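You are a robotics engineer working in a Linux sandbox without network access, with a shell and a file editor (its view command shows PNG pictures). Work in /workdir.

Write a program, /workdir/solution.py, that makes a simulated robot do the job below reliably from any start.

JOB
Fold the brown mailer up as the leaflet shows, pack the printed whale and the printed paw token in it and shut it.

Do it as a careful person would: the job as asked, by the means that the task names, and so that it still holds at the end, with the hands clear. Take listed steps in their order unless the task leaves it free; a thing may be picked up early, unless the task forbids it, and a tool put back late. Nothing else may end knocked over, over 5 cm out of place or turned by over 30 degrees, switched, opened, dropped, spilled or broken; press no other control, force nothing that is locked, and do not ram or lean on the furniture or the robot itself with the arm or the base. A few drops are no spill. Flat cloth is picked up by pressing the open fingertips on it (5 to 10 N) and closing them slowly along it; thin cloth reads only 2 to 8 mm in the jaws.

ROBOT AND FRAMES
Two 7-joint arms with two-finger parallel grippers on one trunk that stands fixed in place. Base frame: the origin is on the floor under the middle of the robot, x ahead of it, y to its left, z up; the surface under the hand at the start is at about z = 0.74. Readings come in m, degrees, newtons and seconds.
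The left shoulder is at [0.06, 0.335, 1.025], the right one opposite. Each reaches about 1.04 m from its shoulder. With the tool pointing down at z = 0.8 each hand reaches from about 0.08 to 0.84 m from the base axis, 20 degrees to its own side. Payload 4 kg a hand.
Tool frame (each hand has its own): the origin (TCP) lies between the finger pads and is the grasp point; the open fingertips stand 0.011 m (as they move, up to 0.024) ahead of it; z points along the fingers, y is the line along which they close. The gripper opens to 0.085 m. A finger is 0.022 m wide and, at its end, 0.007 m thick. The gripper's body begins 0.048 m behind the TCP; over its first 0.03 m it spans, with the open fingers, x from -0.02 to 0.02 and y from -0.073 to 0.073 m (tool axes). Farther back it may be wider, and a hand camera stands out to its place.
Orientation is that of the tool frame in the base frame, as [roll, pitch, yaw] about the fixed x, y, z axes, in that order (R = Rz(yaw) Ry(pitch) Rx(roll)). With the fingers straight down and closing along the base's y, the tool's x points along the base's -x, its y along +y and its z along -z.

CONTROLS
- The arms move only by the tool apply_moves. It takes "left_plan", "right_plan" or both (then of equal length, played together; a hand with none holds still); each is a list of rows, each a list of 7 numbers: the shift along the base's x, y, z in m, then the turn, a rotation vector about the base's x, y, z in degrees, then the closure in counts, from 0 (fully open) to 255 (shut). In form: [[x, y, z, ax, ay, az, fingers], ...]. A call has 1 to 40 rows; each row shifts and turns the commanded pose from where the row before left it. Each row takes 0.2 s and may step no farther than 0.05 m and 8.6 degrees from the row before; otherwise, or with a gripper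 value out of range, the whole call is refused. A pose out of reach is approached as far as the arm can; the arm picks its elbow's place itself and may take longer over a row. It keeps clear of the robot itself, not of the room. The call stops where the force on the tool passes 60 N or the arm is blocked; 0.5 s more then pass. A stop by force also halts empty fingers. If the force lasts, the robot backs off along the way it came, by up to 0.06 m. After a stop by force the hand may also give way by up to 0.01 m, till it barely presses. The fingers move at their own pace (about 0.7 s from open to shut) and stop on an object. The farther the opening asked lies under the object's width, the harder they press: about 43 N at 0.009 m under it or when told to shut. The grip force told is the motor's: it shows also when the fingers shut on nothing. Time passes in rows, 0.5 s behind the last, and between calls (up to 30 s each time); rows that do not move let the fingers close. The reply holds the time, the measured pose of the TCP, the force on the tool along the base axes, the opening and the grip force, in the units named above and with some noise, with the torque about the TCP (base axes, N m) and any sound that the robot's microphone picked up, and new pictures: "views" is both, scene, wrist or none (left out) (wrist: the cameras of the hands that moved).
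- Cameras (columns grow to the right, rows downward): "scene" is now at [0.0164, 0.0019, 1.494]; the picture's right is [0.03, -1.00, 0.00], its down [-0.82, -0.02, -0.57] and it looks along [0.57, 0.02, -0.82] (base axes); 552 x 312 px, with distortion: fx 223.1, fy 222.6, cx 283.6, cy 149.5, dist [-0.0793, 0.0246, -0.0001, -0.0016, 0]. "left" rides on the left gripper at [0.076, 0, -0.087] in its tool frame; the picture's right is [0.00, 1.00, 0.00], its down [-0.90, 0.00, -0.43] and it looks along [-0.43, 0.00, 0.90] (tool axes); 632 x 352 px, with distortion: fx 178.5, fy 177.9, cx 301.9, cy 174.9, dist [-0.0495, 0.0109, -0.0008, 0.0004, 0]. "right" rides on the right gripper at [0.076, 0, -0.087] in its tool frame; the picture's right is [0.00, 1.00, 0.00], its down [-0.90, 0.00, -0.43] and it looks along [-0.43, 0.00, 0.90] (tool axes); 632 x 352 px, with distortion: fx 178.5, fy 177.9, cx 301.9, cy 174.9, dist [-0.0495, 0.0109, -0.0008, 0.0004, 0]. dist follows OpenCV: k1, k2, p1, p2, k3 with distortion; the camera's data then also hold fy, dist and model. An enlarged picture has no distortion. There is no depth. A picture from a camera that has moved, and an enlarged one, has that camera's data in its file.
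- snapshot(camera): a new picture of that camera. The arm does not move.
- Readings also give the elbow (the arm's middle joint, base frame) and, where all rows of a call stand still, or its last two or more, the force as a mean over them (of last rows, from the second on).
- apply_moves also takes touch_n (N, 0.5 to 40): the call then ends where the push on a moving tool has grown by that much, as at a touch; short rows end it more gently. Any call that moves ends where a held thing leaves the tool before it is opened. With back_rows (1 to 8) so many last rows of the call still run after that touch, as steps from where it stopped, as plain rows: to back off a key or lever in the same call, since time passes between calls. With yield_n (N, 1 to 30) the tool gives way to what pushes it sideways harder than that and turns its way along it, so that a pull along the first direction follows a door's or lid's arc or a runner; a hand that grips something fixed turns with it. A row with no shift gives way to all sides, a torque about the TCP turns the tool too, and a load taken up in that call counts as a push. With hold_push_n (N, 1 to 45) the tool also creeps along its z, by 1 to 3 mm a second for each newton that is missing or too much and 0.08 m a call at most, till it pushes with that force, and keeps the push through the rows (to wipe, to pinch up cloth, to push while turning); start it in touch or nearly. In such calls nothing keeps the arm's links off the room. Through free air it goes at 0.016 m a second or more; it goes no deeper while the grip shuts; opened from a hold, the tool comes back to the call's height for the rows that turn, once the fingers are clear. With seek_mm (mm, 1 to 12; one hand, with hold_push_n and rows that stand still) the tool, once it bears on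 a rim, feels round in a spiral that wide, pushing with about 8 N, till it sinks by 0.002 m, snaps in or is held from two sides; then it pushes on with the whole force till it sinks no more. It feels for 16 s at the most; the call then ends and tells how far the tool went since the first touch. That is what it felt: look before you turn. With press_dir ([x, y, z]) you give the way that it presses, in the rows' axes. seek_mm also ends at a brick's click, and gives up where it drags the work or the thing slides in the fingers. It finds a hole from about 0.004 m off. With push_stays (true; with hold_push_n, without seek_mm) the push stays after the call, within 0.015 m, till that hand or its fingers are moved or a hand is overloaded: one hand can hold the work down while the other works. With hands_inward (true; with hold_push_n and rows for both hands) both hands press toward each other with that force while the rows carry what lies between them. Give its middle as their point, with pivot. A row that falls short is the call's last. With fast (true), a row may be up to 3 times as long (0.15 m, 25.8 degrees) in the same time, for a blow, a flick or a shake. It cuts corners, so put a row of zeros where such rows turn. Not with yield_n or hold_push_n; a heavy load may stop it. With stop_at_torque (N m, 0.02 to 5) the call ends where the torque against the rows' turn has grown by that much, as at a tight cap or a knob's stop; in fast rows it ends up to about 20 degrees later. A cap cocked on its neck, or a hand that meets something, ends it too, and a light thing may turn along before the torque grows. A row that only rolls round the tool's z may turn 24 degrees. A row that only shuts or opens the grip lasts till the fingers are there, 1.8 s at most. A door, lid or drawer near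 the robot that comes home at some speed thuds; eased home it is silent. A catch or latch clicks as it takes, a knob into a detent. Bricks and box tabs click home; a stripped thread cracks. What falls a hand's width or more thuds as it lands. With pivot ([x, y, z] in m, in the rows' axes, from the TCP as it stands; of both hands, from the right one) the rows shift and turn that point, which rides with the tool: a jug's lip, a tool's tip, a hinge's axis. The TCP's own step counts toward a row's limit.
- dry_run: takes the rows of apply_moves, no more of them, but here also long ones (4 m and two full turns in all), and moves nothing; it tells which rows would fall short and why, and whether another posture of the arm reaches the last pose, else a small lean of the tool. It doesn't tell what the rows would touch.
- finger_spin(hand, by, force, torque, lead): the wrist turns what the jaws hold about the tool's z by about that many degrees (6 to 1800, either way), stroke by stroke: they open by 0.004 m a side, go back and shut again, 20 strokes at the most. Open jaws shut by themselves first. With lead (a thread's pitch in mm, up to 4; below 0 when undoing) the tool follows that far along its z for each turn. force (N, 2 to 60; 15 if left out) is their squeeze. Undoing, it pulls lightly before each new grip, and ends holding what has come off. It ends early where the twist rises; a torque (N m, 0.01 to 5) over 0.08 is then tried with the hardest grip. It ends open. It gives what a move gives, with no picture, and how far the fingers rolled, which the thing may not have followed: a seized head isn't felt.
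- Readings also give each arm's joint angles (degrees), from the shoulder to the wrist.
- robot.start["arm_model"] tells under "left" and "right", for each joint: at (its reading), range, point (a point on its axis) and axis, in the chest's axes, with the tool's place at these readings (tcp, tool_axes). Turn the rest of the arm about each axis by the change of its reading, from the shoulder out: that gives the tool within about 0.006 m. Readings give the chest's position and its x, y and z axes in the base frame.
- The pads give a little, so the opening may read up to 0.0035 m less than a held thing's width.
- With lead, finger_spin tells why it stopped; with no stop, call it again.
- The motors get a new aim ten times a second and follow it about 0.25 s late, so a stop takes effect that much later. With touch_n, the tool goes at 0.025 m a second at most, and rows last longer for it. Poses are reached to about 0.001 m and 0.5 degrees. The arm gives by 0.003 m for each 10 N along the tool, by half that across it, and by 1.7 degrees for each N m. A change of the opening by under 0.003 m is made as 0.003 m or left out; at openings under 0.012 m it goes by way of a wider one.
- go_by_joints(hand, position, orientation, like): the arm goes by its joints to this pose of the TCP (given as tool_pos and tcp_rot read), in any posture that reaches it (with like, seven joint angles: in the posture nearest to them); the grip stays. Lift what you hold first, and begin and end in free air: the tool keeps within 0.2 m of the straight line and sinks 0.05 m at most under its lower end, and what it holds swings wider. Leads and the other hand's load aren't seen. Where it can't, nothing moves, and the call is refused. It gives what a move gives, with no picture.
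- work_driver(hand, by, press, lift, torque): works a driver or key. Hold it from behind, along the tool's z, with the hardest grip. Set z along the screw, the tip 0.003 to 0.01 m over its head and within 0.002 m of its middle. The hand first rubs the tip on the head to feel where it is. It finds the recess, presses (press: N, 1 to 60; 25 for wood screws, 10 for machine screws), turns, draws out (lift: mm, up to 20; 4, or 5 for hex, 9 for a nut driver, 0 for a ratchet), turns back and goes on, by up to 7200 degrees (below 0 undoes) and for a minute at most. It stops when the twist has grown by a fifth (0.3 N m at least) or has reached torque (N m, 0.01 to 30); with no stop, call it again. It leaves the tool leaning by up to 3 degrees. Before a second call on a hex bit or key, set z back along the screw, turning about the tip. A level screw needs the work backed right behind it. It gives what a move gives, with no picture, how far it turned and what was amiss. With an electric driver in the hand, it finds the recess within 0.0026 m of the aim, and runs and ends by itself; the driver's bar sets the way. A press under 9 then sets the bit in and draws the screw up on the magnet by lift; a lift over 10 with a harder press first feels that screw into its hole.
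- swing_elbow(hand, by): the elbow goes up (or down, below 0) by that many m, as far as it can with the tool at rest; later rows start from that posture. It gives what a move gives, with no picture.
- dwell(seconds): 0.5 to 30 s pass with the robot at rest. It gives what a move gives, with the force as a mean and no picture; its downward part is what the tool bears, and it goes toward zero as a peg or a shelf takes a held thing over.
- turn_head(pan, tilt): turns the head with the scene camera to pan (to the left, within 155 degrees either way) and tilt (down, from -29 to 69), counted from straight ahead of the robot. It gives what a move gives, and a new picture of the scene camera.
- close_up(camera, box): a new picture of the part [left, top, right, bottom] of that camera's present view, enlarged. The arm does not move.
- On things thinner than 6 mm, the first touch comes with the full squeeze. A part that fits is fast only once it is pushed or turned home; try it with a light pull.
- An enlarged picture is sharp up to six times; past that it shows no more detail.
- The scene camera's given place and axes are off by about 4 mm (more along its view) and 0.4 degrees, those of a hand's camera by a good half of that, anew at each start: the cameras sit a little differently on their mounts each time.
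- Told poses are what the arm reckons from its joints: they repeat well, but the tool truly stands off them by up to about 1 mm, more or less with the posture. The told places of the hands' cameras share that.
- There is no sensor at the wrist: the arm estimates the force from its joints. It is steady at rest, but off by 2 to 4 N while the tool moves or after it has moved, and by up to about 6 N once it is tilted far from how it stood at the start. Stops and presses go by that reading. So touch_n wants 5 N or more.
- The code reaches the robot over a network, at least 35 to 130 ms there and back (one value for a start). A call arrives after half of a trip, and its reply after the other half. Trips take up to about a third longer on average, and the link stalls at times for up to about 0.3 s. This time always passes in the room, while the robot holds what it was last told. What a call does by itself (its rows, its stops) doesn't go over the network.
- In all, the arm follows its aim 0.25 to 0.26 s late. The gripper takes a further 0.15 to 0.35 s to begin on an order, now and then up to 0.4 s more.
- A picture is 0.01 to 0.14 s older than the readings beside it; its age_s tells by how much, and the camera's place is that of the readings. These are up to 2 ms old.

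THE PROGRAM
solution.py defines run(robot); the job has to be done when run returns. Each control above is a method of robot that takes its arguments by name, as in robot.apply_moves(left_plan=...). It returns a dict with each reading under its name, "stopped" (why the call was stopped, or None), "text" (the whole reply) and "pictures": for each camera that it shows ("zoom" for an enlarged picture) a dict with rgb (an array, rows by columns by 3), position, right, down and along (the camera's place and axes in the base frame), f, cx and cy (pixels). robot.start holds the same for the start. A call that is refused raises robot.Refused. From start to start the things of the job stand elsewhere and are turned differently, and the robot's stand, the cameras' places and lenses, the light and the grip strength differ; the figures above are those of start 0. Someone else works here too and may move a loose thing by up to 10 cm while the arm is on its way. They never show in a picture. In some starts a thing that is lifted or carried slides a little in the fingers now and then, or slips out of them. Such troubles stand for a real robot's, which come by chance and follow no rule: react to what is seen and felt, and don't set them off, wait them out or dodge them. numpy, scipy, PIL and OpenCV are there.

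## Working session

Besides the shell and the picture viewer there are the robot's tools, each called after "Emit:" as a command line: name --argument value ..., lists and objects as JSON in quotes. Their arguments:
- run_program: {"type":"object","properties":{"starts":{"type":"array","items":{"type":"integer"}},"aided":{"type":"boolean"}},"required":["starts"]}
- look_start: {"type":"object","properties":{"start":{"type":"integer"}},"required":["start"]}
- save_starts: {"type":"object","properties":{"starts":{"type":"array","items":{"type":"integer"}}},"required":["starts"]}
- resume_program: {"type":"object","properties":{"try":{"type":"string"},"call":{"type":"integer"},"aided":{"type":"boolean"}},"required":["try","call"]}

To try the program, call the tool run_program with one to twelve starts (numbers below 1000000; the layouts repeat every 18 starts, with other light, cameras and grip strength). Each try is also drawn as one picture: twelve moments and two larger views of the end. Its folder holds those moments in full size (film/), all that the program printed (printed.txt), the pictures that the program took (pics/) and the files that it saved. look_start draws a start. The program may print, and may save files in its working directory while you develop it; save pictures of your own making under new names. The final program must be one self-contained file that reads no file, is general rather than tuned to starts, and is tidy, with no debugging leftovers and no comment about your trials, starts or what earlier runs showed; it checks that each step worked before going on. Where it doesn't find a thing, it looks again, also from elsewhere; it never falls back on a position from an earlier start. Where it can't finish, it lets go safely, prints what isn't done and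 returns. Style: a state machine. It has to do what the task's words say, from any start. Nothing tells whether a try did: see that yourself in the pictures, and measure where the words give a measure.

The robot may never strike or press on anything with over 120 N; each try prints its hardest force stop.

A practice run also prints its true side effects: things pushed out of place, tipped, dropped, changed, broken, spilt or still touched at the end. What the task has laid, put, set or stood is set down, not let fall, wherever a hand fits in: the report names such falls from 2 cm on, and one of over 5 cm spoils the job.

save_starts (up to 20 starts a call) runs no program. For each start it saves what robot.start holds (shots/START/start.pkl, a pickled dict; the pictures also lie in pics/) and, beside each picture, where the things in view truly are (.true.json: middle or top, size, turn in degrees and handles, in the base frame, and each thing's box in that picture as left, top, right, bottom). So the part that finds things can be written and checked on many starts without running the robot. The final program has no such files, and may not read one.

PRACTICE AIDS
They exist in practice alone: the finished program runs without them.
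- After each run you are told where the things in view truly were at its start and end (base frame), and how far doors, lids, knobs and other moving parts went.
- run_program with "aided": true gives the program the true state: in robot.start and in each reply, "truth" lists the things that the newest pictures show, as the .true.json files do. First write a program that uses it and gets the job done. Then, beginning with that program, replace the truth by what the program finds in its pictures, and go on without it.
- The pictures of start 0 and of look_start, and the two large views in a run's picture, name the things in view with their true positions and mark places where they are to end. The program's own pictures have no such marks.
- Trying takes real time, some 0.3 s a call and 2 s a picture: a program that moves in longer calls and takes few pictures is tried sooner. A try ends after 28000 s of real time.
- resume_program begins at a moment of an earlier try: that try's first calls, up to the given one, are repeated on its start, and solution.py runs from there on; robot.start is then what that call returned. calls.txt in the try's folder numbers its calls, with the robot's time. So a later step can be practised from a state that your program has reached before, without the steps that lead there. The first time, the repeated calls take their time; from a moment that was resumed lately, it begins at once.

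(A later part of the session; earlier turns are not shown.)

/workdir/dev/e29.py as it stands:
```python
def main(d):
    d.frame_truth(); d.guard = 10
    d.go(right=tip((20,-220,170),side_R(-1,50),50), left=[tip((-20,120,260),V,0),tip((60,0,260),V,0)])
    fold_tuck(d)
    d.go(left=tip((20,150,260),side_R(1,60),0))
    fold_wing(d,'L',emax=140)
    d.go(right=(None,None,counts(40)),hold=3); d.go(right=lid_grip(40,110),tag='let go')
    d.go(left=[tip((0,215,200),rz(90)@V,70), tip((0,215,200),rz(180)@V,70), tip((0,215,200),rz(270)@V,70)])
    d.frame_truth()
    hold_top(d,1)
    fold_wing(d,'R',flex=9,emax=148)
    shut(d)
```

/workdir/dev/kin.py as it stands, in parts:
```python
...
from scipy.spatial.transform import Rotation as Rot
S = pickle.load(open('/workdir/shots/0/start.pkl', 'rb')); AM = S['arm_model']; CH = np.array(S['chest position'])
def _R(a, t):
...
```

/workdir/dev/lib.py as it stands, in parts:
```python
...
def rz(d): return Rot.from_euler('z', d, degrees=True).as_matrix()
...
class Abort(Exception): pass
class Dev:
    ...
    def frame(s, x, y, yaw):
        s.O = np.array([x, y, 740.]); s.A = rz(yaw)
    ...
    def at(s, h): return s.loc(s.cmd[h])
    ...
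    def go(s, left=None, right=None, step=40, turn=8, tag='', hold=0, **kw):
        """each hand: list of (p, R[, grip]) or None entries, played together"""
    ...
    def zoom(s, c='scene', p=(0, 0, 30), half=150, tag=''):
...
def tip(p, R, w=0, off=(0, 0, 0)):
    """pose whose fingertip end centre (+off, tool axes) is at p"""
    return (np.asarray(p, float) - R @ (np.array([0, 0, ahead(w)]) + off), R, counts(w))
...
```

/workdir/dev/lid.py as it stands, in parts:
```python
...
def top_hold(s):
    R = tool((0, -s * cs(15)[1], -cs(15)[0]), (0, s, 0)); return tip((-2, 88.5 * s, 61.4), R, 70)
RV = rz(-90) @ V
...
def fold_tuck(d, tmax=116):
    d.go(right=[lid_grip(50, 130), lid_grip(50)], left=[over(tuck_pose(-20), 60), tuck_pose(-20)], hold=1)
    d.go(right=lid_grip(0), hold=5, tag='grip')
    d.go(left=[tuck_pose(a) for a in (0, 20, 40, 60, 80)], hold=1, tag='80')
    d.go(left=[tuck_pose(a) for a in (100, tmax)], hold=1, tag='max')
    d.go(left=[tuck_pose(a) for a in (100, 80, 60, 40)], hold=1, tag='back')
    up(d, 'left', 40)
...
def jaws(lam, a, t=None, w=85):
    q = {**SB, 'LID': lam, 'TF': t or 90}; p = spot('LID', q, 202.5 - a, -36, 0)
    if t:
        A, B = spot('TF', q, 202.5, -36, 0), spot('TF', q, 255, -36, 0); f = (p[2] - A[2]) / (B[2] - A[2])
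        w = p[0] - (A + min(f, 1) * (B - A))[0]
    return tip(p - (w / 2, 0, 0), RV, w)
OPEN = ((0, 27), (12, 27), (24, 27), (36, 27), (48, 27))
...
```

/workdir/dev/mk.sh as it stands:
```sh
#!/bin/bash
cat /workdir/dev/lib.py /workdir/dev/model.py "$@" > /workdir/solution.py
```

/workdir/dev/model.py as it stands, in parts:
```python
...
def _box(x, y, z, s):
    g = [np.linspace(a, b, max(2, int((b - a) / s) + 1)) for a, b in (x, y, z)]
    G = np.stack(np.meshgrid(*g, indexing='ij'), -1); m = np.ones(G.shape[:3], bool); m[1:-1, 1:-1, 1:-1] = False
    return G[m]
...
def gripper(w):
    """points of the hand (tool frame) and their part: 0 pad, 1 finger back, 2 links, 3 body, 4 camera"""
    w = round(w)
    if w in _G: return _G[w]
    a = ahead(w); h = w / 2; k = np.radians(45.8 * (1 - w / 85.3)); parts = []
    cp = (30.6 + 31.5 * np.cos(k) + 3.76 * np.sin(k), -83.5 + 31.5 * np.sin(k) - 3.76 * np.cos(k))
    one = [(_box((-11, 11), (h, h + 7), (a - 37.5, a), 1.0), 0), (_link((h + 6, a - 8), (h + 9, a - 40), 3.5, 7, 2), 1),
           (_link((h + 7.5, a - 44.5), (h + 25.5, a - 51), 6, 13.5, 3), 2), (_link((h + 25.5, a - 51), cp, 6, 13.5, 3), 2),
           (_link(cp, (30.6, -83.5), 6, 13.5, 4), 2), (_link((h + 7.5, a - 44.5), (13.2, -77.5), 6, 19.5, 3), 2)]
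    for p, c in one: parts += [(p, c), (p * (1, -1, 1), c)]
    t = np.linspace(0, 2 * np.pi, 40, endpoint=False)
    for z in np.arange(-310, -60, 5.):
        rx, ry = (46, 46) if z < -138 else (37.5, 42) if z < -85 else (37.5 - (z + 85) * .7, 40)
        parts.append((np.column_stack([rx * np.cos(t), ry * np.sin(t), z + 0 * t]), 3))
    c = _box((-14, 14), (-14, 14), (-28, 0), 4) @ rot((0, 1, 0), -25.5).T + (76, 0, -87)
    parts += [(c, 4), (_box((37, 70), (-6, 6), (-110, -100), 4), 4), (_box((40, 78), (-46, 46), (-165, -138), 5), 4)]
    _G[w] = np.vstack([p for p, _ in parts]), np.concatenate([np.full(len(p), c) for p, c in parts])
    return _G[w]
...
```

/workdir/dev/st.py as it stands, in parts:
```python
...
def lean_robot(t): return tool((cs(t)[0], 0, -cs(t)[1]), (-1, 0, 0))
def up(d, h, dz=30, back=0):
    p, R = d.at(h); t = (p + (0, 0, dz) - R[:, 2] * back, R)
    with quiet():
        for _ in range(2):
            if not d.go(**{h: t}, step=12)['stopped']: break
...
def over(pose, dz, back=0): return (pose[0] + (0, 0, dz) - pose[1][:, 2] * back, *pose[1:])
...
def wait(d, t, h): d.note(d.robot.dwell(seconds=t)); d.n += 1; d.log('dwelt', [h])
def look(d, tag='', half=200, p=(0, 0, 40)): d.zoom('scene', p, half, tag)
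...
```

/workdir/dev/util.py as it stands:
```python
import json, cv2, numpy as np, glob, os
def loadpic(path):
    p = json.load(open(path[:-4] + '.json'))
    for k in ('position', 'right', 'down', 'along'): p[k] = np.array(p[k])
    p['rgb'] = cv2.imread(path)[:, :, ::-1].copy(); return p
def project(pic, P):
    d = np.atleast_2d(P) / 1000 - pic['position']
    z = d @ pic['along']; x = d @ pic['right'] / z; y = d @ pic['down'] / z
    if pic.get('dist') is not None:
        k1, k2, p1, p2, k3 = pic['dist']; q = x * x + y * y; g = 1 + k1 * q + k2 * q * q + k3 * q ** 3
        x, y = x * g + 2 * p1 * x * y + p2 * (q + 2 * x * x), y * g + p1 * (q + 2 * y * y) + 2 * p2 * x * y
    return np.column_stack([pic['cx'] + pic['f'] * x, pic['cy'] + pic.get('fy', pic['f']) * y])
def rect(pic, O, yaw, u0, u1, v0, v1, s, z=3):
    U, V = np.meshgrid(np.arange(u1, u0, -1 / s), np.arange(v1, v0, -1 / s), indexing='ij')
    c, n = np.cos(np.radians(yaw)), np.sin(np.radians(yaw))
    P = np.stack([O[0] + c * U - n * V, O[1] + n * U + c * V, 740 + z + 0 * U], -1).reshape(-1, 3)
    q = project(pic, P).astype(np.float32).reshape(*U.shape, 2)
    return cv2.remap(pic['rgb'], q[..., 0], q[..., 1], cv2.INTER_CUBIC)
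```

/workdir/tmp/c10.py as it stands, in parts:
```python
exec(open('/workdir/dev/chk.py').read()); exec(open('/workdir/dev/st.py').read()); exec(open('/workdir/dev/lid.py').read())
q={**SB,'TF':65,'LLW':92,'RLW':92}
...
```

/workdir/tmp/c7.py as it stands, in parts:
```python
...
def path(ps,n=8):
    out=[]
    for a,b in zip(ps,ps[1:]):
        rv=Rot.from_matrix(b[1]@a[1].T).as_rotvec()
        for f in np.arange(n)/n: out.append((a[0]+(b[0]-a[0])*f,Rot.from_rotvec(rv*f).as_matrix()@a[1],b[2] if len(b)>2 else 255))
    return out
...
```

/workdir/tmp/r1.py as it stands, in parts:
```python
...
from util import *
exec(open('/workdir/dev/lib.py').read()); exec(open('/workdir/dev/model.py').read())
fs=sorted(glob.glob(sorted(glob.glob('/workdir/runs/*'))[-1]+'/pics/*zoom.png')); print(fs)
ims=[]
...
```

```bash
cd /workdir; cat > dev/pr.py <<'E'
#!/usr/bin/env python3
"""pr.py KEYS [run] [first]: the printed log with only these hinge angles"""
import sys, glob, re, os
keys = sys.argv[1].split(','); runs = sorted(glob.glob('/workdir/runs/*'))
d = runs[-1] if len(sys.argv) < 3 or sys.argv[2] == 'last' else [r for r in runs if os.path.basename(r).startswith(sys.argv[2])][-1]
for l in open(d + '/printed.txt').read().split('\n'):
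    l = re.sub(r' ([A-Z]{2,3})=-?[\d.]+', lambda m: m.group(0) if m.group(1) in keys else '', l)
    l = re.sub(r' +', ' ', l); l = re.sub(r' e\[[^\]]*\] [\d.]+d', '', l)
    print(l[:260])
E
python3 dev/pr.py LID,TF,LLW,RLW
```

```text
#3 t370 grip | R [ 49.8 -74.5 109.3] F[ 0.3 -1.9 -0.4] w2.9 > LID=0.5 RLW=-0.6 TF=1.4 | M [0.1 4. 2. ] yaw 1.0 tilt 0
#4 t371 80 | L [ 19. -14.3 192. ] F[3. 0.5 3.9] w0.0 > LID=1.6 TF=73.6 | M [-1.9 4. 2. ] yaw 2.0 tilt 0
#5 t372 max | L [ 17.9 -14.7 175.2] F[0.7 1.5 9.3] w0.0 > LID=1.6 TF=106.7 | M [-0.9 4. 2. ] yaw 2.0 tilt 1
#6 t374 back | L [ 36.8 -14.7 213. ] F[1.6 4.1 1.7] w0.0 > LID=0.4 TF=53.1 | M [0.1 4. 2. ] yaw 1.0 tilt 0
#9 t382 60 | L [ 25.9 119.7 117.1] F[5.1 5.6 1.2] w0.0 > LLW=52.2 RLW=2.0 TF=53.1 | M [-3. 2.1 2. ] yaw 3.0 tilt 0
#10 t389 max | L [ 16.1 72.3 116.8] F[-0.1 4.3 3.3] w0.0 > LLW=140.7 LID=0.3 TF=53.1 | M [1.1 4. 2. ] yaw 1.0 tilt 0
#11 t391 back | L [ 25.7 164.8 127.3] F[0.4 1.3 3.4] w0.0 > LLW=82.2 LID=0.3 TF=53.1 | M [0.1 4. 2. ] yaw 1.0 tilt 0
#13 t395 let go | R [ 50.3 -178.4 147.2] F[ 1.8 -0.5 -0.1] w40.0 > LLW=82.1 LID=0.3 TF=53.1 | M [0.1 4. 1. ] yaw 1.0 tilt 0
#16 t406 touch | L [-1.3 92.6 76.3] F[ 0.6 -0.2 2.7] w69.8 STOP touch > LLW=82.1 LID=0.3 TF=53.1 | M [0. 0. 1.] yaw 1.0 tilt 0
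#17 t408 hold | L [-0. 91.4 73.8] F[-3.6 4. 39.6] w74.5 > LLW=82.1 LID=0.3 TF=53.1 | M [0. 0. 1.] yaw 1.0 tilt 0
#18 t410 60 | R [ 21.4 -120.4 116.2] F[ 3. -3.6 -0.8] w0.0 > LLW=82.1 LID=2.8 RLW=56.3 | M [-0. -1. 2.] yaw 1.0 tilt 0
#19 t419 max | R [ 27.1 -68.3 121.2] F[-0. -2.3 0.1] w0.0 > LLW=82.1 LID=-4.1 RLW=150.8 TF=48.4 | M [ 1. -1. 1.] yaw 1.0 tilt 0
#20 t421 back | R [ 22.2 -165.1 126. ] F[ 1.4 -1.1 -1.1] w0.0 > LLW=82.1 LID=-1.3 RLW=86.7 | M [ 1. -1. 1.] yaw 1.0 tilt 0
#21 t424 at | R [ 17.5 -36.5 138.4] F[1. 0.5 2.1] w85.3 > LLW=82.1 LID=-0.7 RLW=86.7 TF=55.9 | M [ 1. -1. 1.] yaw 1.0 tilt 0
#22 t427 48 | R [-34.2 -37.8 129. ] F[11.8 -1.8 19.2] w85.7 > LLW=84.9 LID=29.0 RLW=86.7 TF=39.7 | M [-2.1 -3. 1. ] yaw -2.0 tilt 0
#24 t434 tucked | R [ 3.3 -38.7 132.1] F[11.3 -2.3 24.3] w57.6 > LLW=82.2 LID=11.1 RLW=86.8 TF=100.8 | M [-2.1 -3. 1. ] yaw -2.0 tilt 0
#26 zoom scene > LLW=82.2 LID=11.1 RLW=86.8 TF=100.8 | M [-2.1 -3. 1. ] yaw -2.0 tilt 0
#27 t436 66 | R [ -1.4 -38.4 127.1] F[12.1 -4. 36.8] w59.0 > LLW=82.2 LID=15.5 RLW=86.8 TF=100.6 | M [-2.1 -3. 1. ] yaw -2.0 tilt 0
#28 t440 94 | R [-44.6 -36.3 94.2] F[-4.4 -5.8 31.8] w86.8 > LLW=88.7 LID=59.6 RLW=88.2 TF=37.4 | M [-2.1 -3. 1. ] yaw -2.0 tilt 0
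#29 t451 dwelt | R [-44.2 -36.4 94.1] F[-3.7 -6. 31.6] w86.8 > LLW=88.7 LID=59.9 RLW=88.2 TF=37.1 | M [-2.1 -3. 1. ] yaw -2.0 tilt 0
#30 t458 release | R [-29.9 -37.6 116.3] F[21. 2.9 6.1] w74.2 > LLW=88.1 LID=34.5 RLW=86.8 TF=73.1 | M [-6.1 -3.9 1. ] yaw -4.0 tilt 0
#31 t461 ABORT | R [-43.3 -39.5 137.9] F[ 2.1 -0.7 -2.1] w50.4 STOP stopped in row 3 (left hand): the held thing left the tool; the commanded pose is now the measured one > LLW=80.0 LID=-0.7 RLW=86.7 TF=125.6 | M [-62. 3.1 6. ] yaw -16.0 tilt 3
aborted
```

```bash
cd /workdir; ls runs/036_start0/film runs/036_start0/pics; python3 - <<'E'
import cv2,glob,numpy as np
fs=sorted(glob.glob('/workdir/runs/036_start0/film/*'))
ims=[cv2.imread(f) for f in fs[7:]]; print(ims[0].shape)
z=cv2.imread(sorted(glob.glob('/workdir/runs/036_start0/pics/*zoom.png'))[-1])
h,w=ims[0].shape[:2]
ims=[cv2.resize(i,(640,int(640*h/w))) for i in ims+[z]]
cv2.imwrite('/workdir/tmp/a.png',np.vstack([np.hstack(ims[i:i+2]) for i in (0,2,4)]))
E
```

```text
runs/036_start0/film:
00_359s.png
01_382s.png
02_382s.png
03_404s.png
04_404s.png
05_427s.png
06_427s.png
07_434s.png
08_434s.png
09_458s.png
10_458s.png
11_461s.png

runs/036_start0/pics:
223_zoom.json
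223_zoom.png
251_scene.json
251_scene.png
252_zoom.json
252_zoom.png
(400, 640, 3)
```

View /workdir/tmp/a.png

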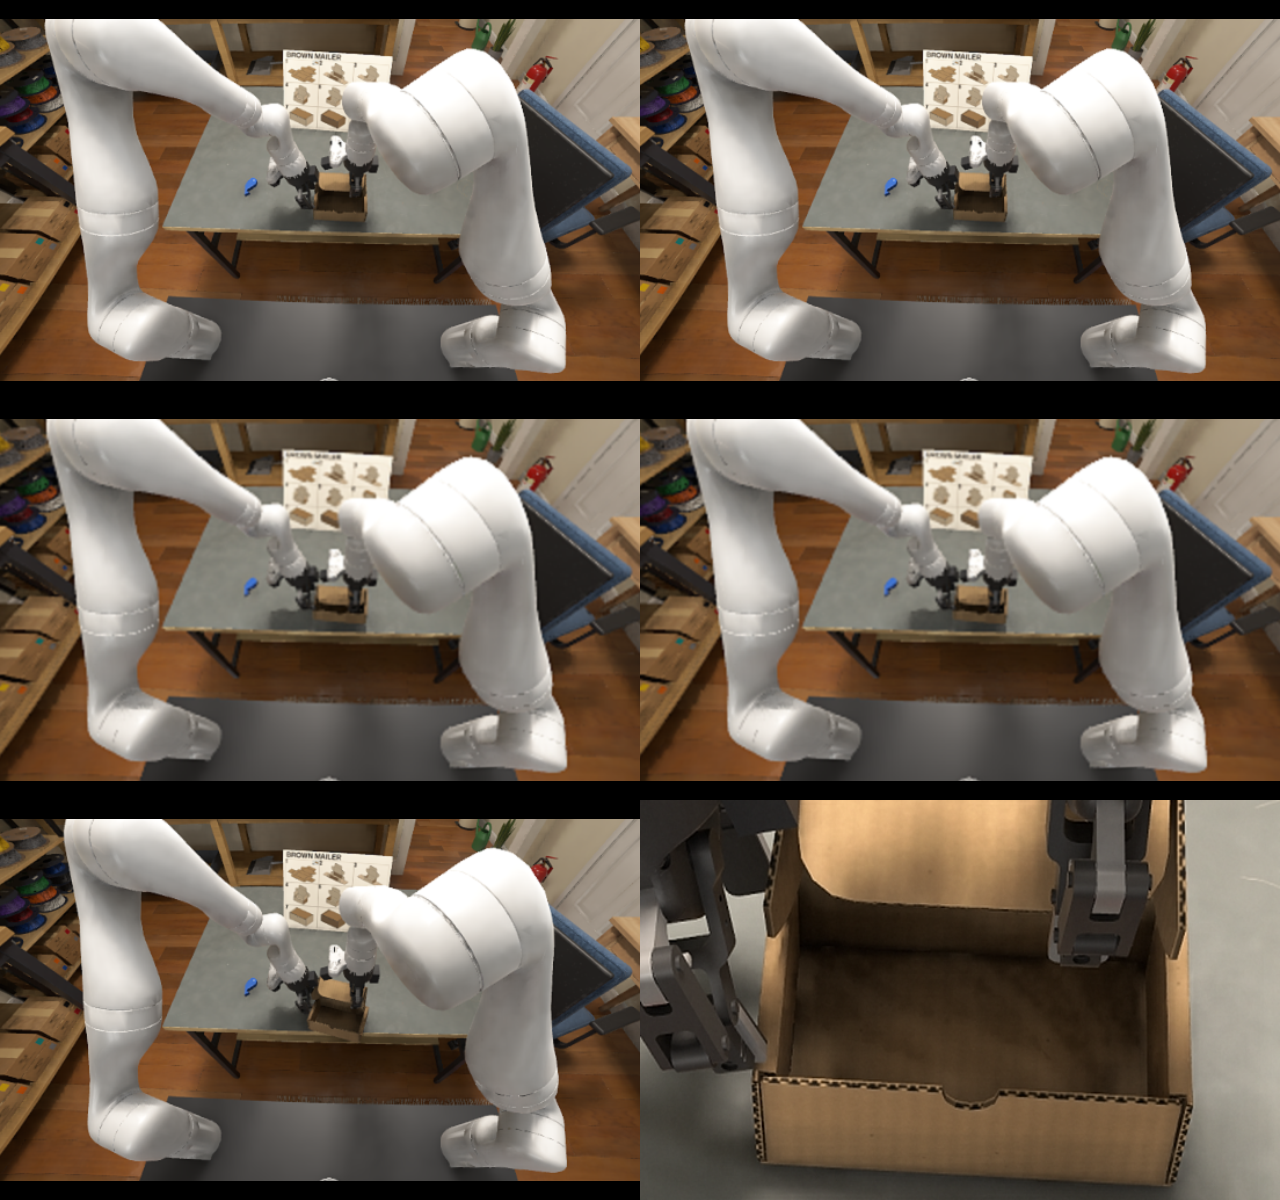

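```bash
cd /workdir; python3 - <<'E'
s=open('dev/lid.py').read()
i=s.index('OPEN = ')
s=s[:i]+'''OPEN = ((0, 14), (12, 14), (24, 14), (36, 14), (48, 14))
def shut(d, t=10):
    d.go(right=[tip((0, -170, 260), RV, 85), over(jaws(-8, 14), 70), jaws(-8, 14)], hold=1, tag='at')
    d.go(right=[jaws(*a) for a in OPEN], step=8, hold=1, tag='48', touch_n=12)
    if d.r['stopped']: raise Abort()
    d.go(right=[jaws(48, 14, w=w) for w in (75, 65, 53)], step=3, hold=3, tag='53')
    d.go(right=[jaws(48, 25, w=53), jaws(48, 36, w=53), jaws(48, 42, w=50), jaws(48, 47, w=46)], step=2, hold=3, tag='tucked')
    look(d, half=130)
    w = 46
    d.go(right=[jaws(56, 47, w=w), jaws(66, 47, w=w)], step=3, hold=1, tag='66')
    d.go(right=[jaws(72, 36, w=w), jaws(79, 24, w=w), jaws(87, 19, w=w), jaws(94, 19, w=w)], step=3, hold=1, tag='94')
    wait(d, t, 'right')
    d.go(right=[jaws(a, 19, w=w) for a in (90, 85, 80, 70)], step=1, hold=1, tag='release')
    up(d, 'right', 60); up(d, 'left', 40)
    d.go(right=tip((0, -170, 200), RV, 45), left=over(d.at('left'), 40, 60))
    look(d, half=130)
'''
open('dev/lid.py','w').write(s)
s=open('dev/e29.py').read().replace('fold_tuck(d)','fold_tuck(d,138)').replace('emax=140','emax=163').replace('emax=148','emax=160')
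open('dev/e29.py','w').write(s)
E
bash dev/mk.sh dev/st.py dev/lid.py dev/e29.py
```

```text
(no output)
```

Emit:
resume_program --try "033_start0" --call 177 --aided true

```text
start 0: the program ran to its end; ended at 473 s after 36 calls; force stops 0; side effects: none; picture: runs/037_start0/film.png
truly, at the start (base frame, m): brown mailer middle [0.54, -0.032, 0.741], turned -79.0 degrees; printed whale middle [0.546, 0.302, 0.748], turned 154.0 degrees; brown mailer inside top [0.544, -0.031, 0.743], turned -79.0 degrees; printed paw token middle [0.565, -0.351, 0.748], turned -108.0 degrees; brown mailer left inner wall middle [0.506, 0.142, 0.741], turned to -0.0 degrees (shut 90.0, open 0.0); brown mailer right front ear middle [0.484, -0.146, 0.741], turned to -0.0 degrees (shut 90.0, open 0.0); brown mailer right inner wall middle [0.575, -0.206, 0.741], turned to -0.0 degrees (shut 90.0, open 0.0); brown mailer right wall top middle [0.569, -0.175, 0.741], turned to -0.0 degrees (shut 90.0, open 0.0); brown mailer left wall top middle [0.512, 0.111, 0.741], turned to -0.0 degrees (shut 90.0, open 0.0); brown mailer left front ear middle [0.445, 0.052, 0.741], turned to -0.0 degrees (shut 90.0, open 0.0); brown mailer right outer wall middle [0.562, -0.143, 0.741], turned to -0.0 degrees (shut 90.0, open 0.0); brown mailer left outer wall middle [0.518, 0.079, 0.741], turned to -0.0 degrees (shut 90.0, open 0.0); brown mailer left back ear middle [0.596, 0.082, 0.741], turned to 0.0 degrees (shut 90.0, open 0.0); brown mailer right back ear middle [0.635, -0.116, 0.741], turned to 0.0 degrees (shut 90.0, open 0.0); brown mailer front wall middle [0.464, -0.047, 0.741], turned to 0.0 degrees (shut 90.0, open 0.0); shipping box middle [0.688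, -0.338, 0.77], turned 87.0 degrees
truly, at the end (base frame, m): brown mailer middle [0.477, -0.021, 0.741], turned -90.0 degrees; printed whale middle [0.546, 0.302, 0.748], turned 154.0 degrees; brown mailer inside top [0.481, -0.021, 0.743], turned -90.0 degrees; printed paw token middle [0.565, -0.351, 0.748], turned -108.0 degrees; brown mailer left wall top middle [0.476, 0.059, 0.8], turned to 94.0 degrees (shut 90.0, open 0.0); brown mailer left lid wing middle [0.477, 0.049, 0.779], turned to 94.4 degrees (shut 90.0, open 0.0); brown mailer left outer wall middle [0.476, 0.062, 0.771], turned to 89.5 degrees (shut 90.0, open 0.0); brown mailer left inner wall middle [0.476, 0.055, 0.771], turned to 85.3 degrees (shut 90.0, open 0.0); brown mailer right wall top middle [0.477, -0.102, 0.8], turned to 93.6 degrees (shut 90.0, open 0.0); brown mailer left front ear middle [0.448, 0.059, 0.77], turned to 89.4 degrees (shut 90.0, open 0.0); brown mailer lid middle [0.477, -0.021, 0.8], turned to 89.6 degrees (shut 90.0, open 0.0); brown mailer right lid wing middle [0.478, -0.092, 0.779], turned to 94.0 degrees (shut 90.0, open 0.0); brown mailer right outer wall middle [0.477, -0.105, 0.771], turned to 89.5 degrees (shut 90.0, open 0.0); brown mailer right inner wall middle [0.477, -0.098, 0.771], turned to 85.7 degrees (shut 90.0, open 0.0); brown mailer right front ear middle [0.449, -0.102, 0.77], turned to 89.4 degrees (shut 90.0, open 0.0); brown mailer right back ear middle [0.504, -0.101, 0.769], turned to 89.4 degrees (shut 90.0, open 0.0)
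truly, parts that move: brown mailer left inner wall turns from 90 (shut) to 0 (open) degrees: -0 at the start, -0 to 85.3 on the way, 85.3 at the end; brown mailer right front ear turns from 90 (shut) to 0 (open) degrees: -0 at the start, -0 to 89.4 on the way, 89.4 at the end; brown mailer right inner wall turns from 90 (shut) to 0 (open) degrees: -0 at the start, -0 to 85.7 on the way, 85.7 at the end; brown mailer right wall top turns from 90 (shut) to 0 (open) degrees: -0 at the start, -0 to 93.7 on the way, 93.6 at the end; brown mailer left wall top turns from 90 (shut) to 0 (open) degrees: -0 at the start, -0 to 94.1 on the way, 94 at the end; brown mailer left front ear turns from 90 (shut) to 0 (open) degrees: -0 at the start, -0 to 90 on the way, 89.4 at the end; brown mailer right outer wall turns from 90 (shut) to 0 (open) degrees: -0 at the start, -0 to 89.6 on the way, 89.5 at the end; brown mailer left outer wall turns from 90 (shut) to 0 (open) degrees: -0 at the start, -0 to 90.4 on the way, 89.5 at the end
[ 1. -2.  1.] yaw 1.0 tilt 0
#20 t422 back | R [  21.7 -165.9  126.4] e[-0.  -1.7  1.4] 0.7d F[ 2.6  0.8 -0.1] w0.0  > BW=89.0 FW=90.0 LBE=90.0 LIW=85.2 LLW=94.4 LOW=90.4 LWT=94.1 LID=-1.3 RBE=89.4 RLW=94.1 ROW=89.5 RWT=93.6 | M [ 1. -2.  1.] yaw 1.0 tilt 0
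#21 t427 at | R [ 16.3 -36.7 152.8] e[ 0.2 -0.7  1.9] 0.3d F[0.6 1.3 0.7] w85.3  > BW=89.1 FW=90.0 LBE=90.0 LIW=85.2 LLW=94.4 LOW=90.4 LWT=94.1 LID=-1.3 RIW=85.7 RLW=94.1 RWT=93.6 TF=67.3 | M [ 1. -2.  1.] yaw 1.0 tilt 0
#22 t430 48 | R [-54.6 -37.1 126.7] e[ 0.3 -1.1  1.9] 0.3d F[2.6 1.7 3.7] w85.3  > BW=91.3 FW=90.0 LBE=90.0 LIW=85.2 LLW=94.4 LOW=90.4 LWT=94.1 LID=45.6 RIW=85.7 RLW=94.0 RWT=93.6 TF=52.1 | M [-0. -2.  1.] yaw 0.0 tilt 0
#23 t433 53 | R [-38.7 -37.2 136.1] e[ 0.2 -1.2  1.5] 0.5d F[ 0.9 -0.2  1.2] w52.9  > BW=91.3 FW=90.0 LBE=90.0 LIW=85.2 LLW=94.4 LOW=90.4 LWT=94.1 LID=45.9 RIW=85.7 RLW=94.0 RWT=93.6 TF=55.9 | M [-0. -2.  1.] yaw 0.0 tilt 0
#24 t438 tucked | R [-10.6 -37.9 116.8] e[-0.2 -1.9  2.5] 0.3d F[-1.7  0.1  4.2] w46.4  > FW=90.0 LBE=90.0 LIW=85.2 LLW=94.4 LOW=90.4 LWT=94.1 LID=45.1 RIW=85.7 RLW=94.0 ROW=89.6 RWT=93.6 TF=111.4 | M [-0. -2.  1.] yaw 0.0 tilt 0
#26 zoom scene   > LBE=90.0 LFE=90.0 LIW=85.2 LLW=94.4 LOW=90.4 LWT=94.1 LID=45.1 RIW=85.7 RLW=94.0 ROW=89.6 RWT=93.6 TF=111.4 | M [-0. -2.  1.] yaw 0.0 tilt 0
#27 t441 66 | R [-17.2 -38.  107.3] e[ 1.4 -2.   5.4] 0.8d F[-1.5 -1.7  8.5] w47.2  > LBE=90.0 LFE=90.0 LIW=85.2 LLW=94.4 LOW=90.4 LWT=94.1 LID=57.1 RFE=89.4 RIW=85.7 RLW=94.0 RWT=93.6 TF=107.2 | M [-0. -2.  1.] yaw 0.0 tilt 0
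#28 t442 94 | R [-21.3 -38.5 105.4] e[0. 0. 0.] 0.0d F[0.7 0.5 2.6] w46.4 STOP stopped in row 3 (right hand): the held thing left the tool; the commanded pose is now the measured one  > LBE=90.0 LFE=90.0 LIW=85.2 LLW=94.4 LOW=90.4 LWT=94.1 LID=61.8 RFE=89.4 RIW=85.7 RLW=94.0 RWT=93.6 TF=106.5 | M [-0.1 -3.   1. ] yaw 0.0 tilt 0
#29 t453 dwelt | R [-21.4 -38.5 105.2] e[-0.1  0.  -0.2] 0.1d F[ 2.1 -0.1  3.5] w46.4  > LBE=90.0 LFE=90.0 LIW=85.2 LLW=94.4 LOW=90.4 LWT=94.1 LID=61.8 RFE=89.4 RIW=85.7 RLW=94.0 RWT=93.6 TF=106.5 | M [ 0.9 -3.   1. ] yaw 0.0 tilt 0
#31 t467 release | R [-48.5 -34.3 106.8] e[-2.1  1.7 -1. ] 0.0d F[ 0.5  0.4 -0.1] w46.4  > FW=89.1 LBE=90.0 LFE=90.0 LIW=85.2 LLW=94.4 LOW=90.4 LWT=94.1 LID=89.6 RFE=89.4 RLW=94.0 RWT=93.6 TF=90.0 | M [ 0.9 -3.   1. ] yaw 0.0 tilt 0
#36 zoom scene   > LBE=89.4 LFE=89.4 LIW=85.3 LLW=94.4 LOW=89.5 LWT=94.0 LID=89.6 RFE=89.4 RIW=85.7 RLW=94.0 ROW=89.5 RWT=93.6 | M [ 0.9 -3.   1. ] yaw 0.0 tilt 0
```

```bash
cd /workdir; python3 dev/pr.py LID,TF,LLW,RLW | head -14
```

```text
#3 t370 grip | R [ 50.6 -75.2 109.9] F[-0.8 -0.1 -0.1] w2.9 > LID=0.9 RLW=0.3 TF=1.3 | M [1.1 4. 2. ] yaw 1.0 tilt 0
#4 t372 80 | L [ 18.5 -13.9 193. ] F[3.1 2.7 3.5] w0.0 > LID=1.8 RLW=0.6 TF=72.6 | M [-0.9 5. 2. ] yaw 2.0 tilt 1
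#5 t373 max | L [ 19.7 -15.1 163.4] F[-1.1 2.9 5.8] w0.0 > LID=1.9 TF=132.2 | M [1.1 5. 3. ] yaw 1.0 tilt 1
#6 t375 back | L [ 36.6 -14.8 214.1] F[-0.1 2. 1.5] w0.0 > LID=0.6 TF=67.4 | M [1.1 5. 2. ] yaw 1.0 tilt 0
#9 t383 60 | L [ 26.8 120.3 117.2] F[4.6 3.8 0.6] w0.0 > LLW=49.7 LID=0.4 RLW=2.9 TF=67.4 | M [-3. 2.1 2. ] yaw 4.0 tilt 0
#10 t390 max | L [ 24.5 62. 117.3] F[-0.7 4.5 4.3] w0.0 > LLW=161.0 LID=0.6 RLW=-0.6 TF=67.4 | M [2.1 5. 2. ] yaw 0.0 tilt 0
#11 t392 back | L [ 25.2 164.3 127.7] F[1.5 2.7 1.8] w0.0 > LLW=94.5 LID=0.6 RLW=-0.3 TF=67.4 | M [2.1 5. 2. ] yaw 1.0 tilt 0
#13 t396 let go | R [ 50.4 -178.9 146.8] F[ 0.6 -0.9 -1. ] w40.0 > LLW=94.5 LID=0.6 TF=67.4 | M [2.1 5. 1. ] yaw 1.0 tilt 0
#16 t408 touch | L [-1.8 92.6 75.9] F[0.4 2.3 2.5] w69.8 STOP touch > LLW=94.5 LID=0.6 TF=70.4 | M [-0. -1. 1.] yaw 1.0 tilt 0
#17 t410 hold | L [ 0.1 91.1 73.7] F[-5.5 5.3 40.9] w74.5 > LLW=94.5 TF=73.2 | M [-0. -1. 1.] yaw 1.0 tilt 0
#18 t412 60 | R [ 22. -121.2 115.7] F[ 4.1 -3.9 -2.3] w0.0 > LLW=94.5 LID=7.6 RLW=46.4 | M [-0. -2. 2.] yaw 1.0 tilt 0
#19 t420 max | R [ 32. -64.5 120.4] F[-0.2 -2.7 1.3] w0.0 > LLW=94.4 LID=-4.9 RLW=162.7 TF=67.4 | M [ 1. -2. 1.] yaw 1.0 tilt 0
#20 t422 back | R [ 21.7 -165.9 126.4] F[ 2.6 0.8 -0.1] w0.0 > LLW=94.4 LID=-1.3 RLW=94.1 | M [ 1. -2. 1.] yaw 1.0 tilt 0
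#21 t427 at | R [ 16.3 -36.7 152.8] F[0.6 1.3 0.7] w85.3 > LLW=94.4 LID=-1.3 RLW=94.1 TF=67.3 | M [ 1. -2. 1.] yaw 1.0 tilt 0
```

```bash
cd /workdir; ls runs/037_start0/pics; python3 - <<'E'
import cv2,glob,numpy as np
a=cv2.imread('/workdir/runs/034_start0/pics/251_scene.png'); a=cv2.resize(a[60:190,190:420],(552,312),interpolation=cv2.INTER_CUBIC)
b=cv2.imread('/workdir/runs/034_start0/pics/252_zoom.png')
fs=sorted(glob.glob('/workdir/runs/037_start0/pics/*zoom.png'))
c,e=cv2.imread(fs[-2]),cv2.imread(fs[-1])
r=lambda i:cv2.resize(i,(552,312))
cv2.imwrite('/workdir/tmp/a.png',np.vstack([np.hstack([r(a),r(b)]),np.hstack([r(c),r(e)])]))
E
```

```text
223_zoom.json
223_zoom.png
251_scene.json
251_scene.png
252_zoom.json
252_zoom.png
263_zoom.json
263_zoom.png
```

View /workdir/tmp/a.png

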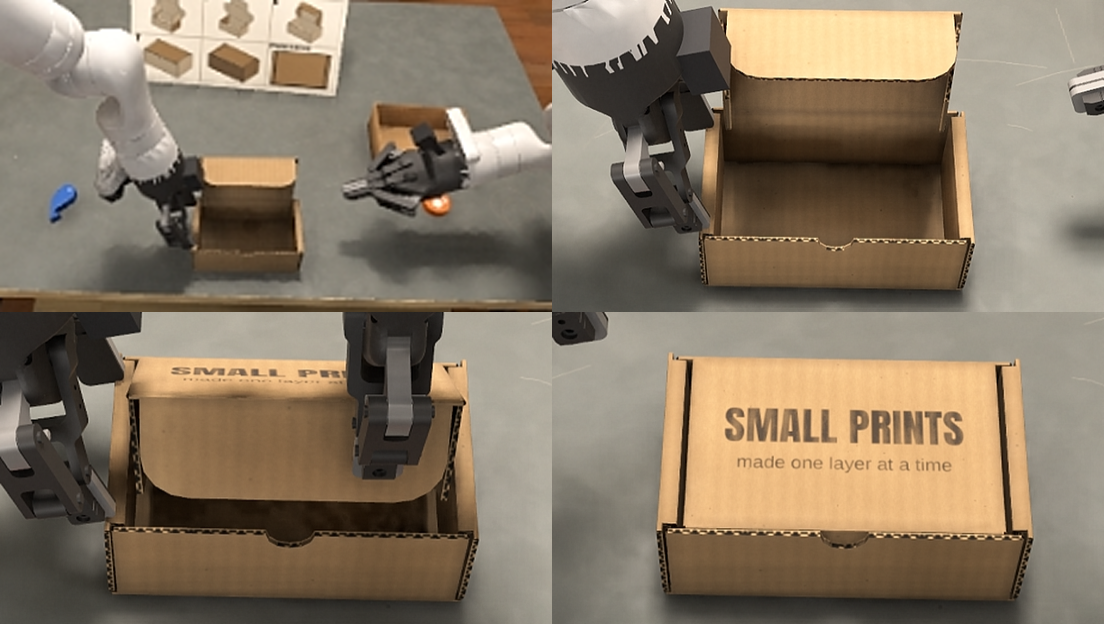

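```bash
cd /workdir; cat > tmp/c11.py <<'E'
exec(open('/workdir/dev/chk.py').read()); exec(open('/workdir/dev/st.py').read()); exec(open('/workdir/dev/lid.py').read())
import util
pic=util.loadpic('/workdir/runs/034_start0/pics/252_zoom.png'); print(pic['rgb'].shape)
O=np.array([476.,-18,740]); A=rz(1); R=A@top_hold(1)[1]; p=O+A@np.array([-0.2,90.9,74.1])
def back(px,y):
    r=pic['along']+pic['right']*(px[0]-pic['cx'])/pic['f']+pic['down']*(px[1]-pic['cy'])/pic['f']
    o=R.T@(pic['position']*1000-p); r=R.T@r; t=(y-o[1])/r[1]; return o+t*r
print(R[:,1])
for y in (-13,13):
  print(y,[back(q,y) for q in ((128,55),(160,45),(172,88),(142,94),(160,7),(178,58))])
im=pic['rgb'][:,:,::-1].copy(); im=cv2.resize(im,None,fx=2,fy=2)
G,part=gripper(74.5); U=util.project(pic,G@R.T+p)*2
for q,k in zip(U[::3].astype(int),part[::3]): cv2.circle(im,tuple(map(int,q)),0,(0,255,0) if k<3 else (0,0,255),-1)
cv2.imwrite('/workdir/tmp/a.png',im[:,:700])
E
python3 tmp/c11.py
```

```text
(315, 552, 3)
[1. 0. 0.]
-13 [array([ -36.7,  -13. , -120.5]), array([ -56. ,  -13. , -124.3]), array([-51.2, -13. , -86.5]), array([-33.2, -13. , -85.4]), array([ -65.3,  -13. , -153.7]), array([ -62.2,  -13. , -111.3])]
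13 [array([-25. ,  13. , -90.2]), array([-45.5,  13. , -94.3]), array([-40.4,  13. , -54.3]), array([-21.3,  13. , -53.1]), array([ -55.3,   13. , -125.4]), array([-52. ,  13. , -80.5])]
```

View /workdir/tmp/a.png

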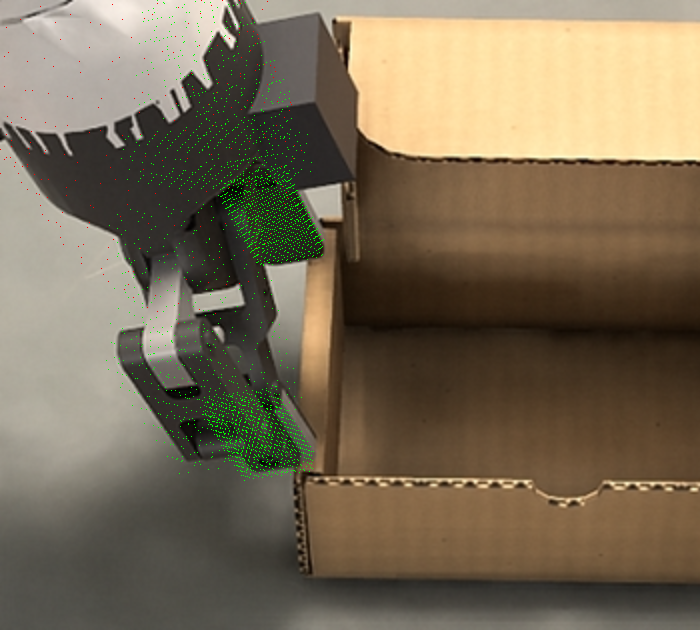

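```bash
cd /workdir; python3 - <<'E'
s=open('dev/model.py').read()
s=s.replace("parts += [(c, 4),","parts += [(c, 4), (_box((-57, -35), (-16, 16), (-126, -85), 4), 4),")
open('dev/model.py','w').write(s)
import json,glob,pickle,numpy as np
np.set_printoptions(precision=3,suppress=True,linewidth=200)
for k in range(18):
    T={}
    for f in glob.glob(f'shots/{k}/pics/*.true.json'):
        j=json.load(open(f))
        for t in (j if isinstance(j,list) else j['things']): T[t['name']]=t
    S=pickle.load(open(f'shots/{k}/start.pkl','rb'))
    g=lambda n:(f"{T[n]['centre'][0]*1000:4.0f} {T[n]['centre'][1]*1000:5.0f} {T[n]['yaw']:5.0f}" if n in T else '   -     -     -')
    print(f'{k:2d} M',g('brown mailer'),'| W',g('printed whale'),'| T',g('printed paw token'),'| B',g('shipping box'),'| z',T['brown mailer']['foot_top_z'][0],'| L',np.array(S['left_tool_pos']),'R',np.array(S['right_tool_pos']),S['head pan, tilt'],S['chest position'][2])
print(T['printed whale'],T['printed paw token'],T['shipping box'],sep='\n'); print([n for n in T if 'mailer' not in n])
print({k:v for k,v in S['pictures']['scene'].items() if k!='rgb'})
E
```

```text
 0 M  540   -32   -79 | W  546   302   154 | T  565  -351  -108 | B  688  -338    87 | z 0.74 | L [0.436 0.147 1.07 ] R [ 0.491 -0.232  1.065] [1.6, 55.3] 1.0248
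 1 M  539   -43  -105 | W  609   220   -83 | T  609  -398   -61 | B    -     -     - | z 0.74 | L [0.519 0.16  1.007] R [ 0.448 -0.308  1.08 ] [-5.7, 53.7] 1.0247
 2 M  478    76  -103 | W  598   326   148 | T  585  -251   -79 | B    -     -     - | z 0.74 | L [0.502 0.301 0.98 ] R [ 0.437 -0.142  1.055] [-2.8, 55.9] 1.0246
 3 M  478   -91  -110 | W  526   302    29 | T  525  -309  -117 | B    -     -     - | z 0.74 | L [0.435 0.148 1.069] R [ 0.477 -0.26   1.082] [5.9, 57.7] 1.0249
 4 M  532    -9  -118 | W  585   298   -93 | T  574  -309  -113 | B    -     -     - | z 0.74 | L [0.519 0.161 0.986] R [ 0.512 -0.182  0.995] [0.5, 55.2] 1.0248
 5 M  555    61   -88 | W  660   322    96 | T  630  -258   -68 | B    -     -     - | z 0.74 | L [0.501 0.21  1.014] R [ 0.448 -0.106  1.068] [-2.5, 52.7] 1.0249
 6 M  475    31   -73 | W  549   263   -52 | T  511  -257  -104 | B    -     -     - | z 0.74 | L [0.505 0.2   0.982] R [ 0.494 -0.229  1.066] [-2.4, 58.1] 1.0248
 7 M  491   -26   -71 | W  543   299   109 | T  533  -300   -55 | B    -     -     - | z 0.74 | L [0.512 0.183 0.996] R [ 0.491 -0.234  1.056] [20.3, 45.5] 1.0249
 8 M  484     7  -116 | W  518   287   -65 | T  560  -301   -72 | B    -     -     - | z 0.74 | L [0.488 0.238 1.002] R [ 0.485 -0.245  1.013] [-3.1, 56.7] 1.0247
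 9 M  476  -149   -66 | W  551   257   123 | T  509  -398   -86 | B    -     -     - | z 0.74 | L [0.538 0.078 0.995] R [ 0.45  -0.305  1.041] [-3.3, 57.9] 1.0248
10 M  539   -69   -72 | W  562   279    42 | T  580  -389  -109 | B    -     -     - | z 0.74 | L [0.517 0.166 1.002] R [ 0.495 -0.225  1.053] [-5.3, 53.9] 1.0248
11 M  536   -16   -64 | W  597   285  -165 | T  594  -352   -69 | B    -     -     - | z 0.74 | L [0.423 0.181 1.073] R [ 0.522 -0.274  1.004] [-6.6, 54.1] 1.0247
12 M  580    17   -78 | W  628   318    -8 | T  656  -359   -95 | B    -     -     - | z 0.74 | L [0.415 0.197 1.078] R [ 0.403 -0.654  0.973] [0.2, 52.2] 1.0249
13 M  482    -8   -82 | W  564   201    81 | T  498  -409   -71 | B    -     -     - | z 0.74 | L [0.529 0.124 0.982] R [ 0.458 -0.294  1.068] [-2.9, 56.8] 1.0249
14 M  497   -72  -114 | W  507   301  -104 | T  554  -334   -74 | B    -     -     - | z 0.74 | L [0.447 0.109 1.045] R [ 0.456 -0.296  1.083] [1.7, 57.8] 1.0248
15 M  477     6   -83 | W  551   233   109 | T  493  -307   -80 | B    -     -     - | z 0.74 | L [0.509 0.192 0.986] R [ 0.506 -0.199  0.985] [1.9, 56.7] 1.0247
16 M  476   178   -88 | W  563   398   -44 | T  512  -196   -78 | B    -     -     - | z 0.74 | L [0.493 0.391 1.017] R [ 0.454 -0.077  1.071] [3.5, 57.4] 1.025
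17 M  535   -62  -101 | W  593   315   105 | T  608  -333   -95 | B    -     -     - | z 0.74 | L [0.501 0.211 1.005] R [ 0.503 -0.206  0.989] [-14.0, 52.2] 1.0249Traceback (most recent call last):
  File "<stdin>", line 14, in <module>
KeyError: 'shipping box'
```

View /workdir/tmp/scenes1.png

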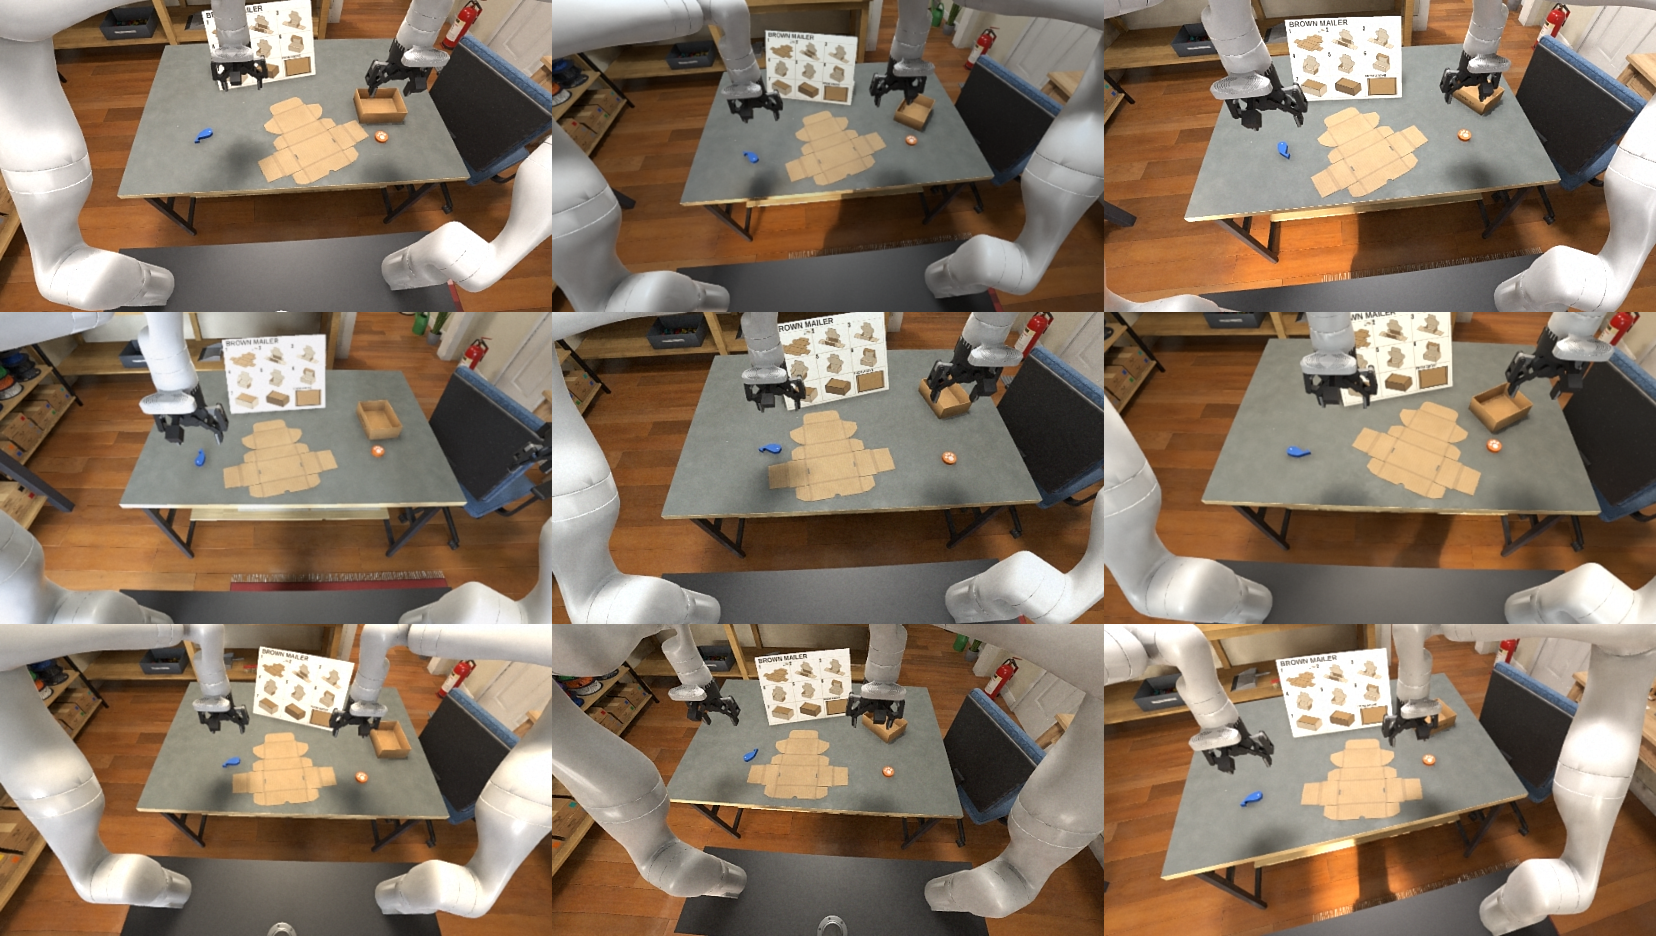

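```bash
cd /workdir; cat > dev/e30.py <<'E'
def main(d):
    d.frame(0,0,0); d.verbose=False
    W=np.array([546,302,0.]); T=np.array([565,-351,0.])
    R=lean_robot(115)
    cam=lambda p:(p+(0,0,170)-R@np.array([76,0,-87.]),R,0)
    d.go(left=cam(W),right=cam(T),hold=2)
    d.zoom('left',W+(0,0,16),75); d.zoom('right',T+(0,0,16),75)
    print(d.T['printed whale'],d.T['printed paw token'])
    d.go(left=(W+(0,0,60),V),right=(T+(0,0,60),V),hold=2,views='wrist')
    d.zoom('left',W+(0,0,16),75); d.zoom('right',T+(0,0,16),75)
    print({k:v for k,v in d.last['pictures']['zoom'].items() if k!='rgb'})
    print(d.last['text'][:600])
E
bash dev/mk.sh dev/st.py dev/lid.py dev/e30.py
```

```text
(no output)
```

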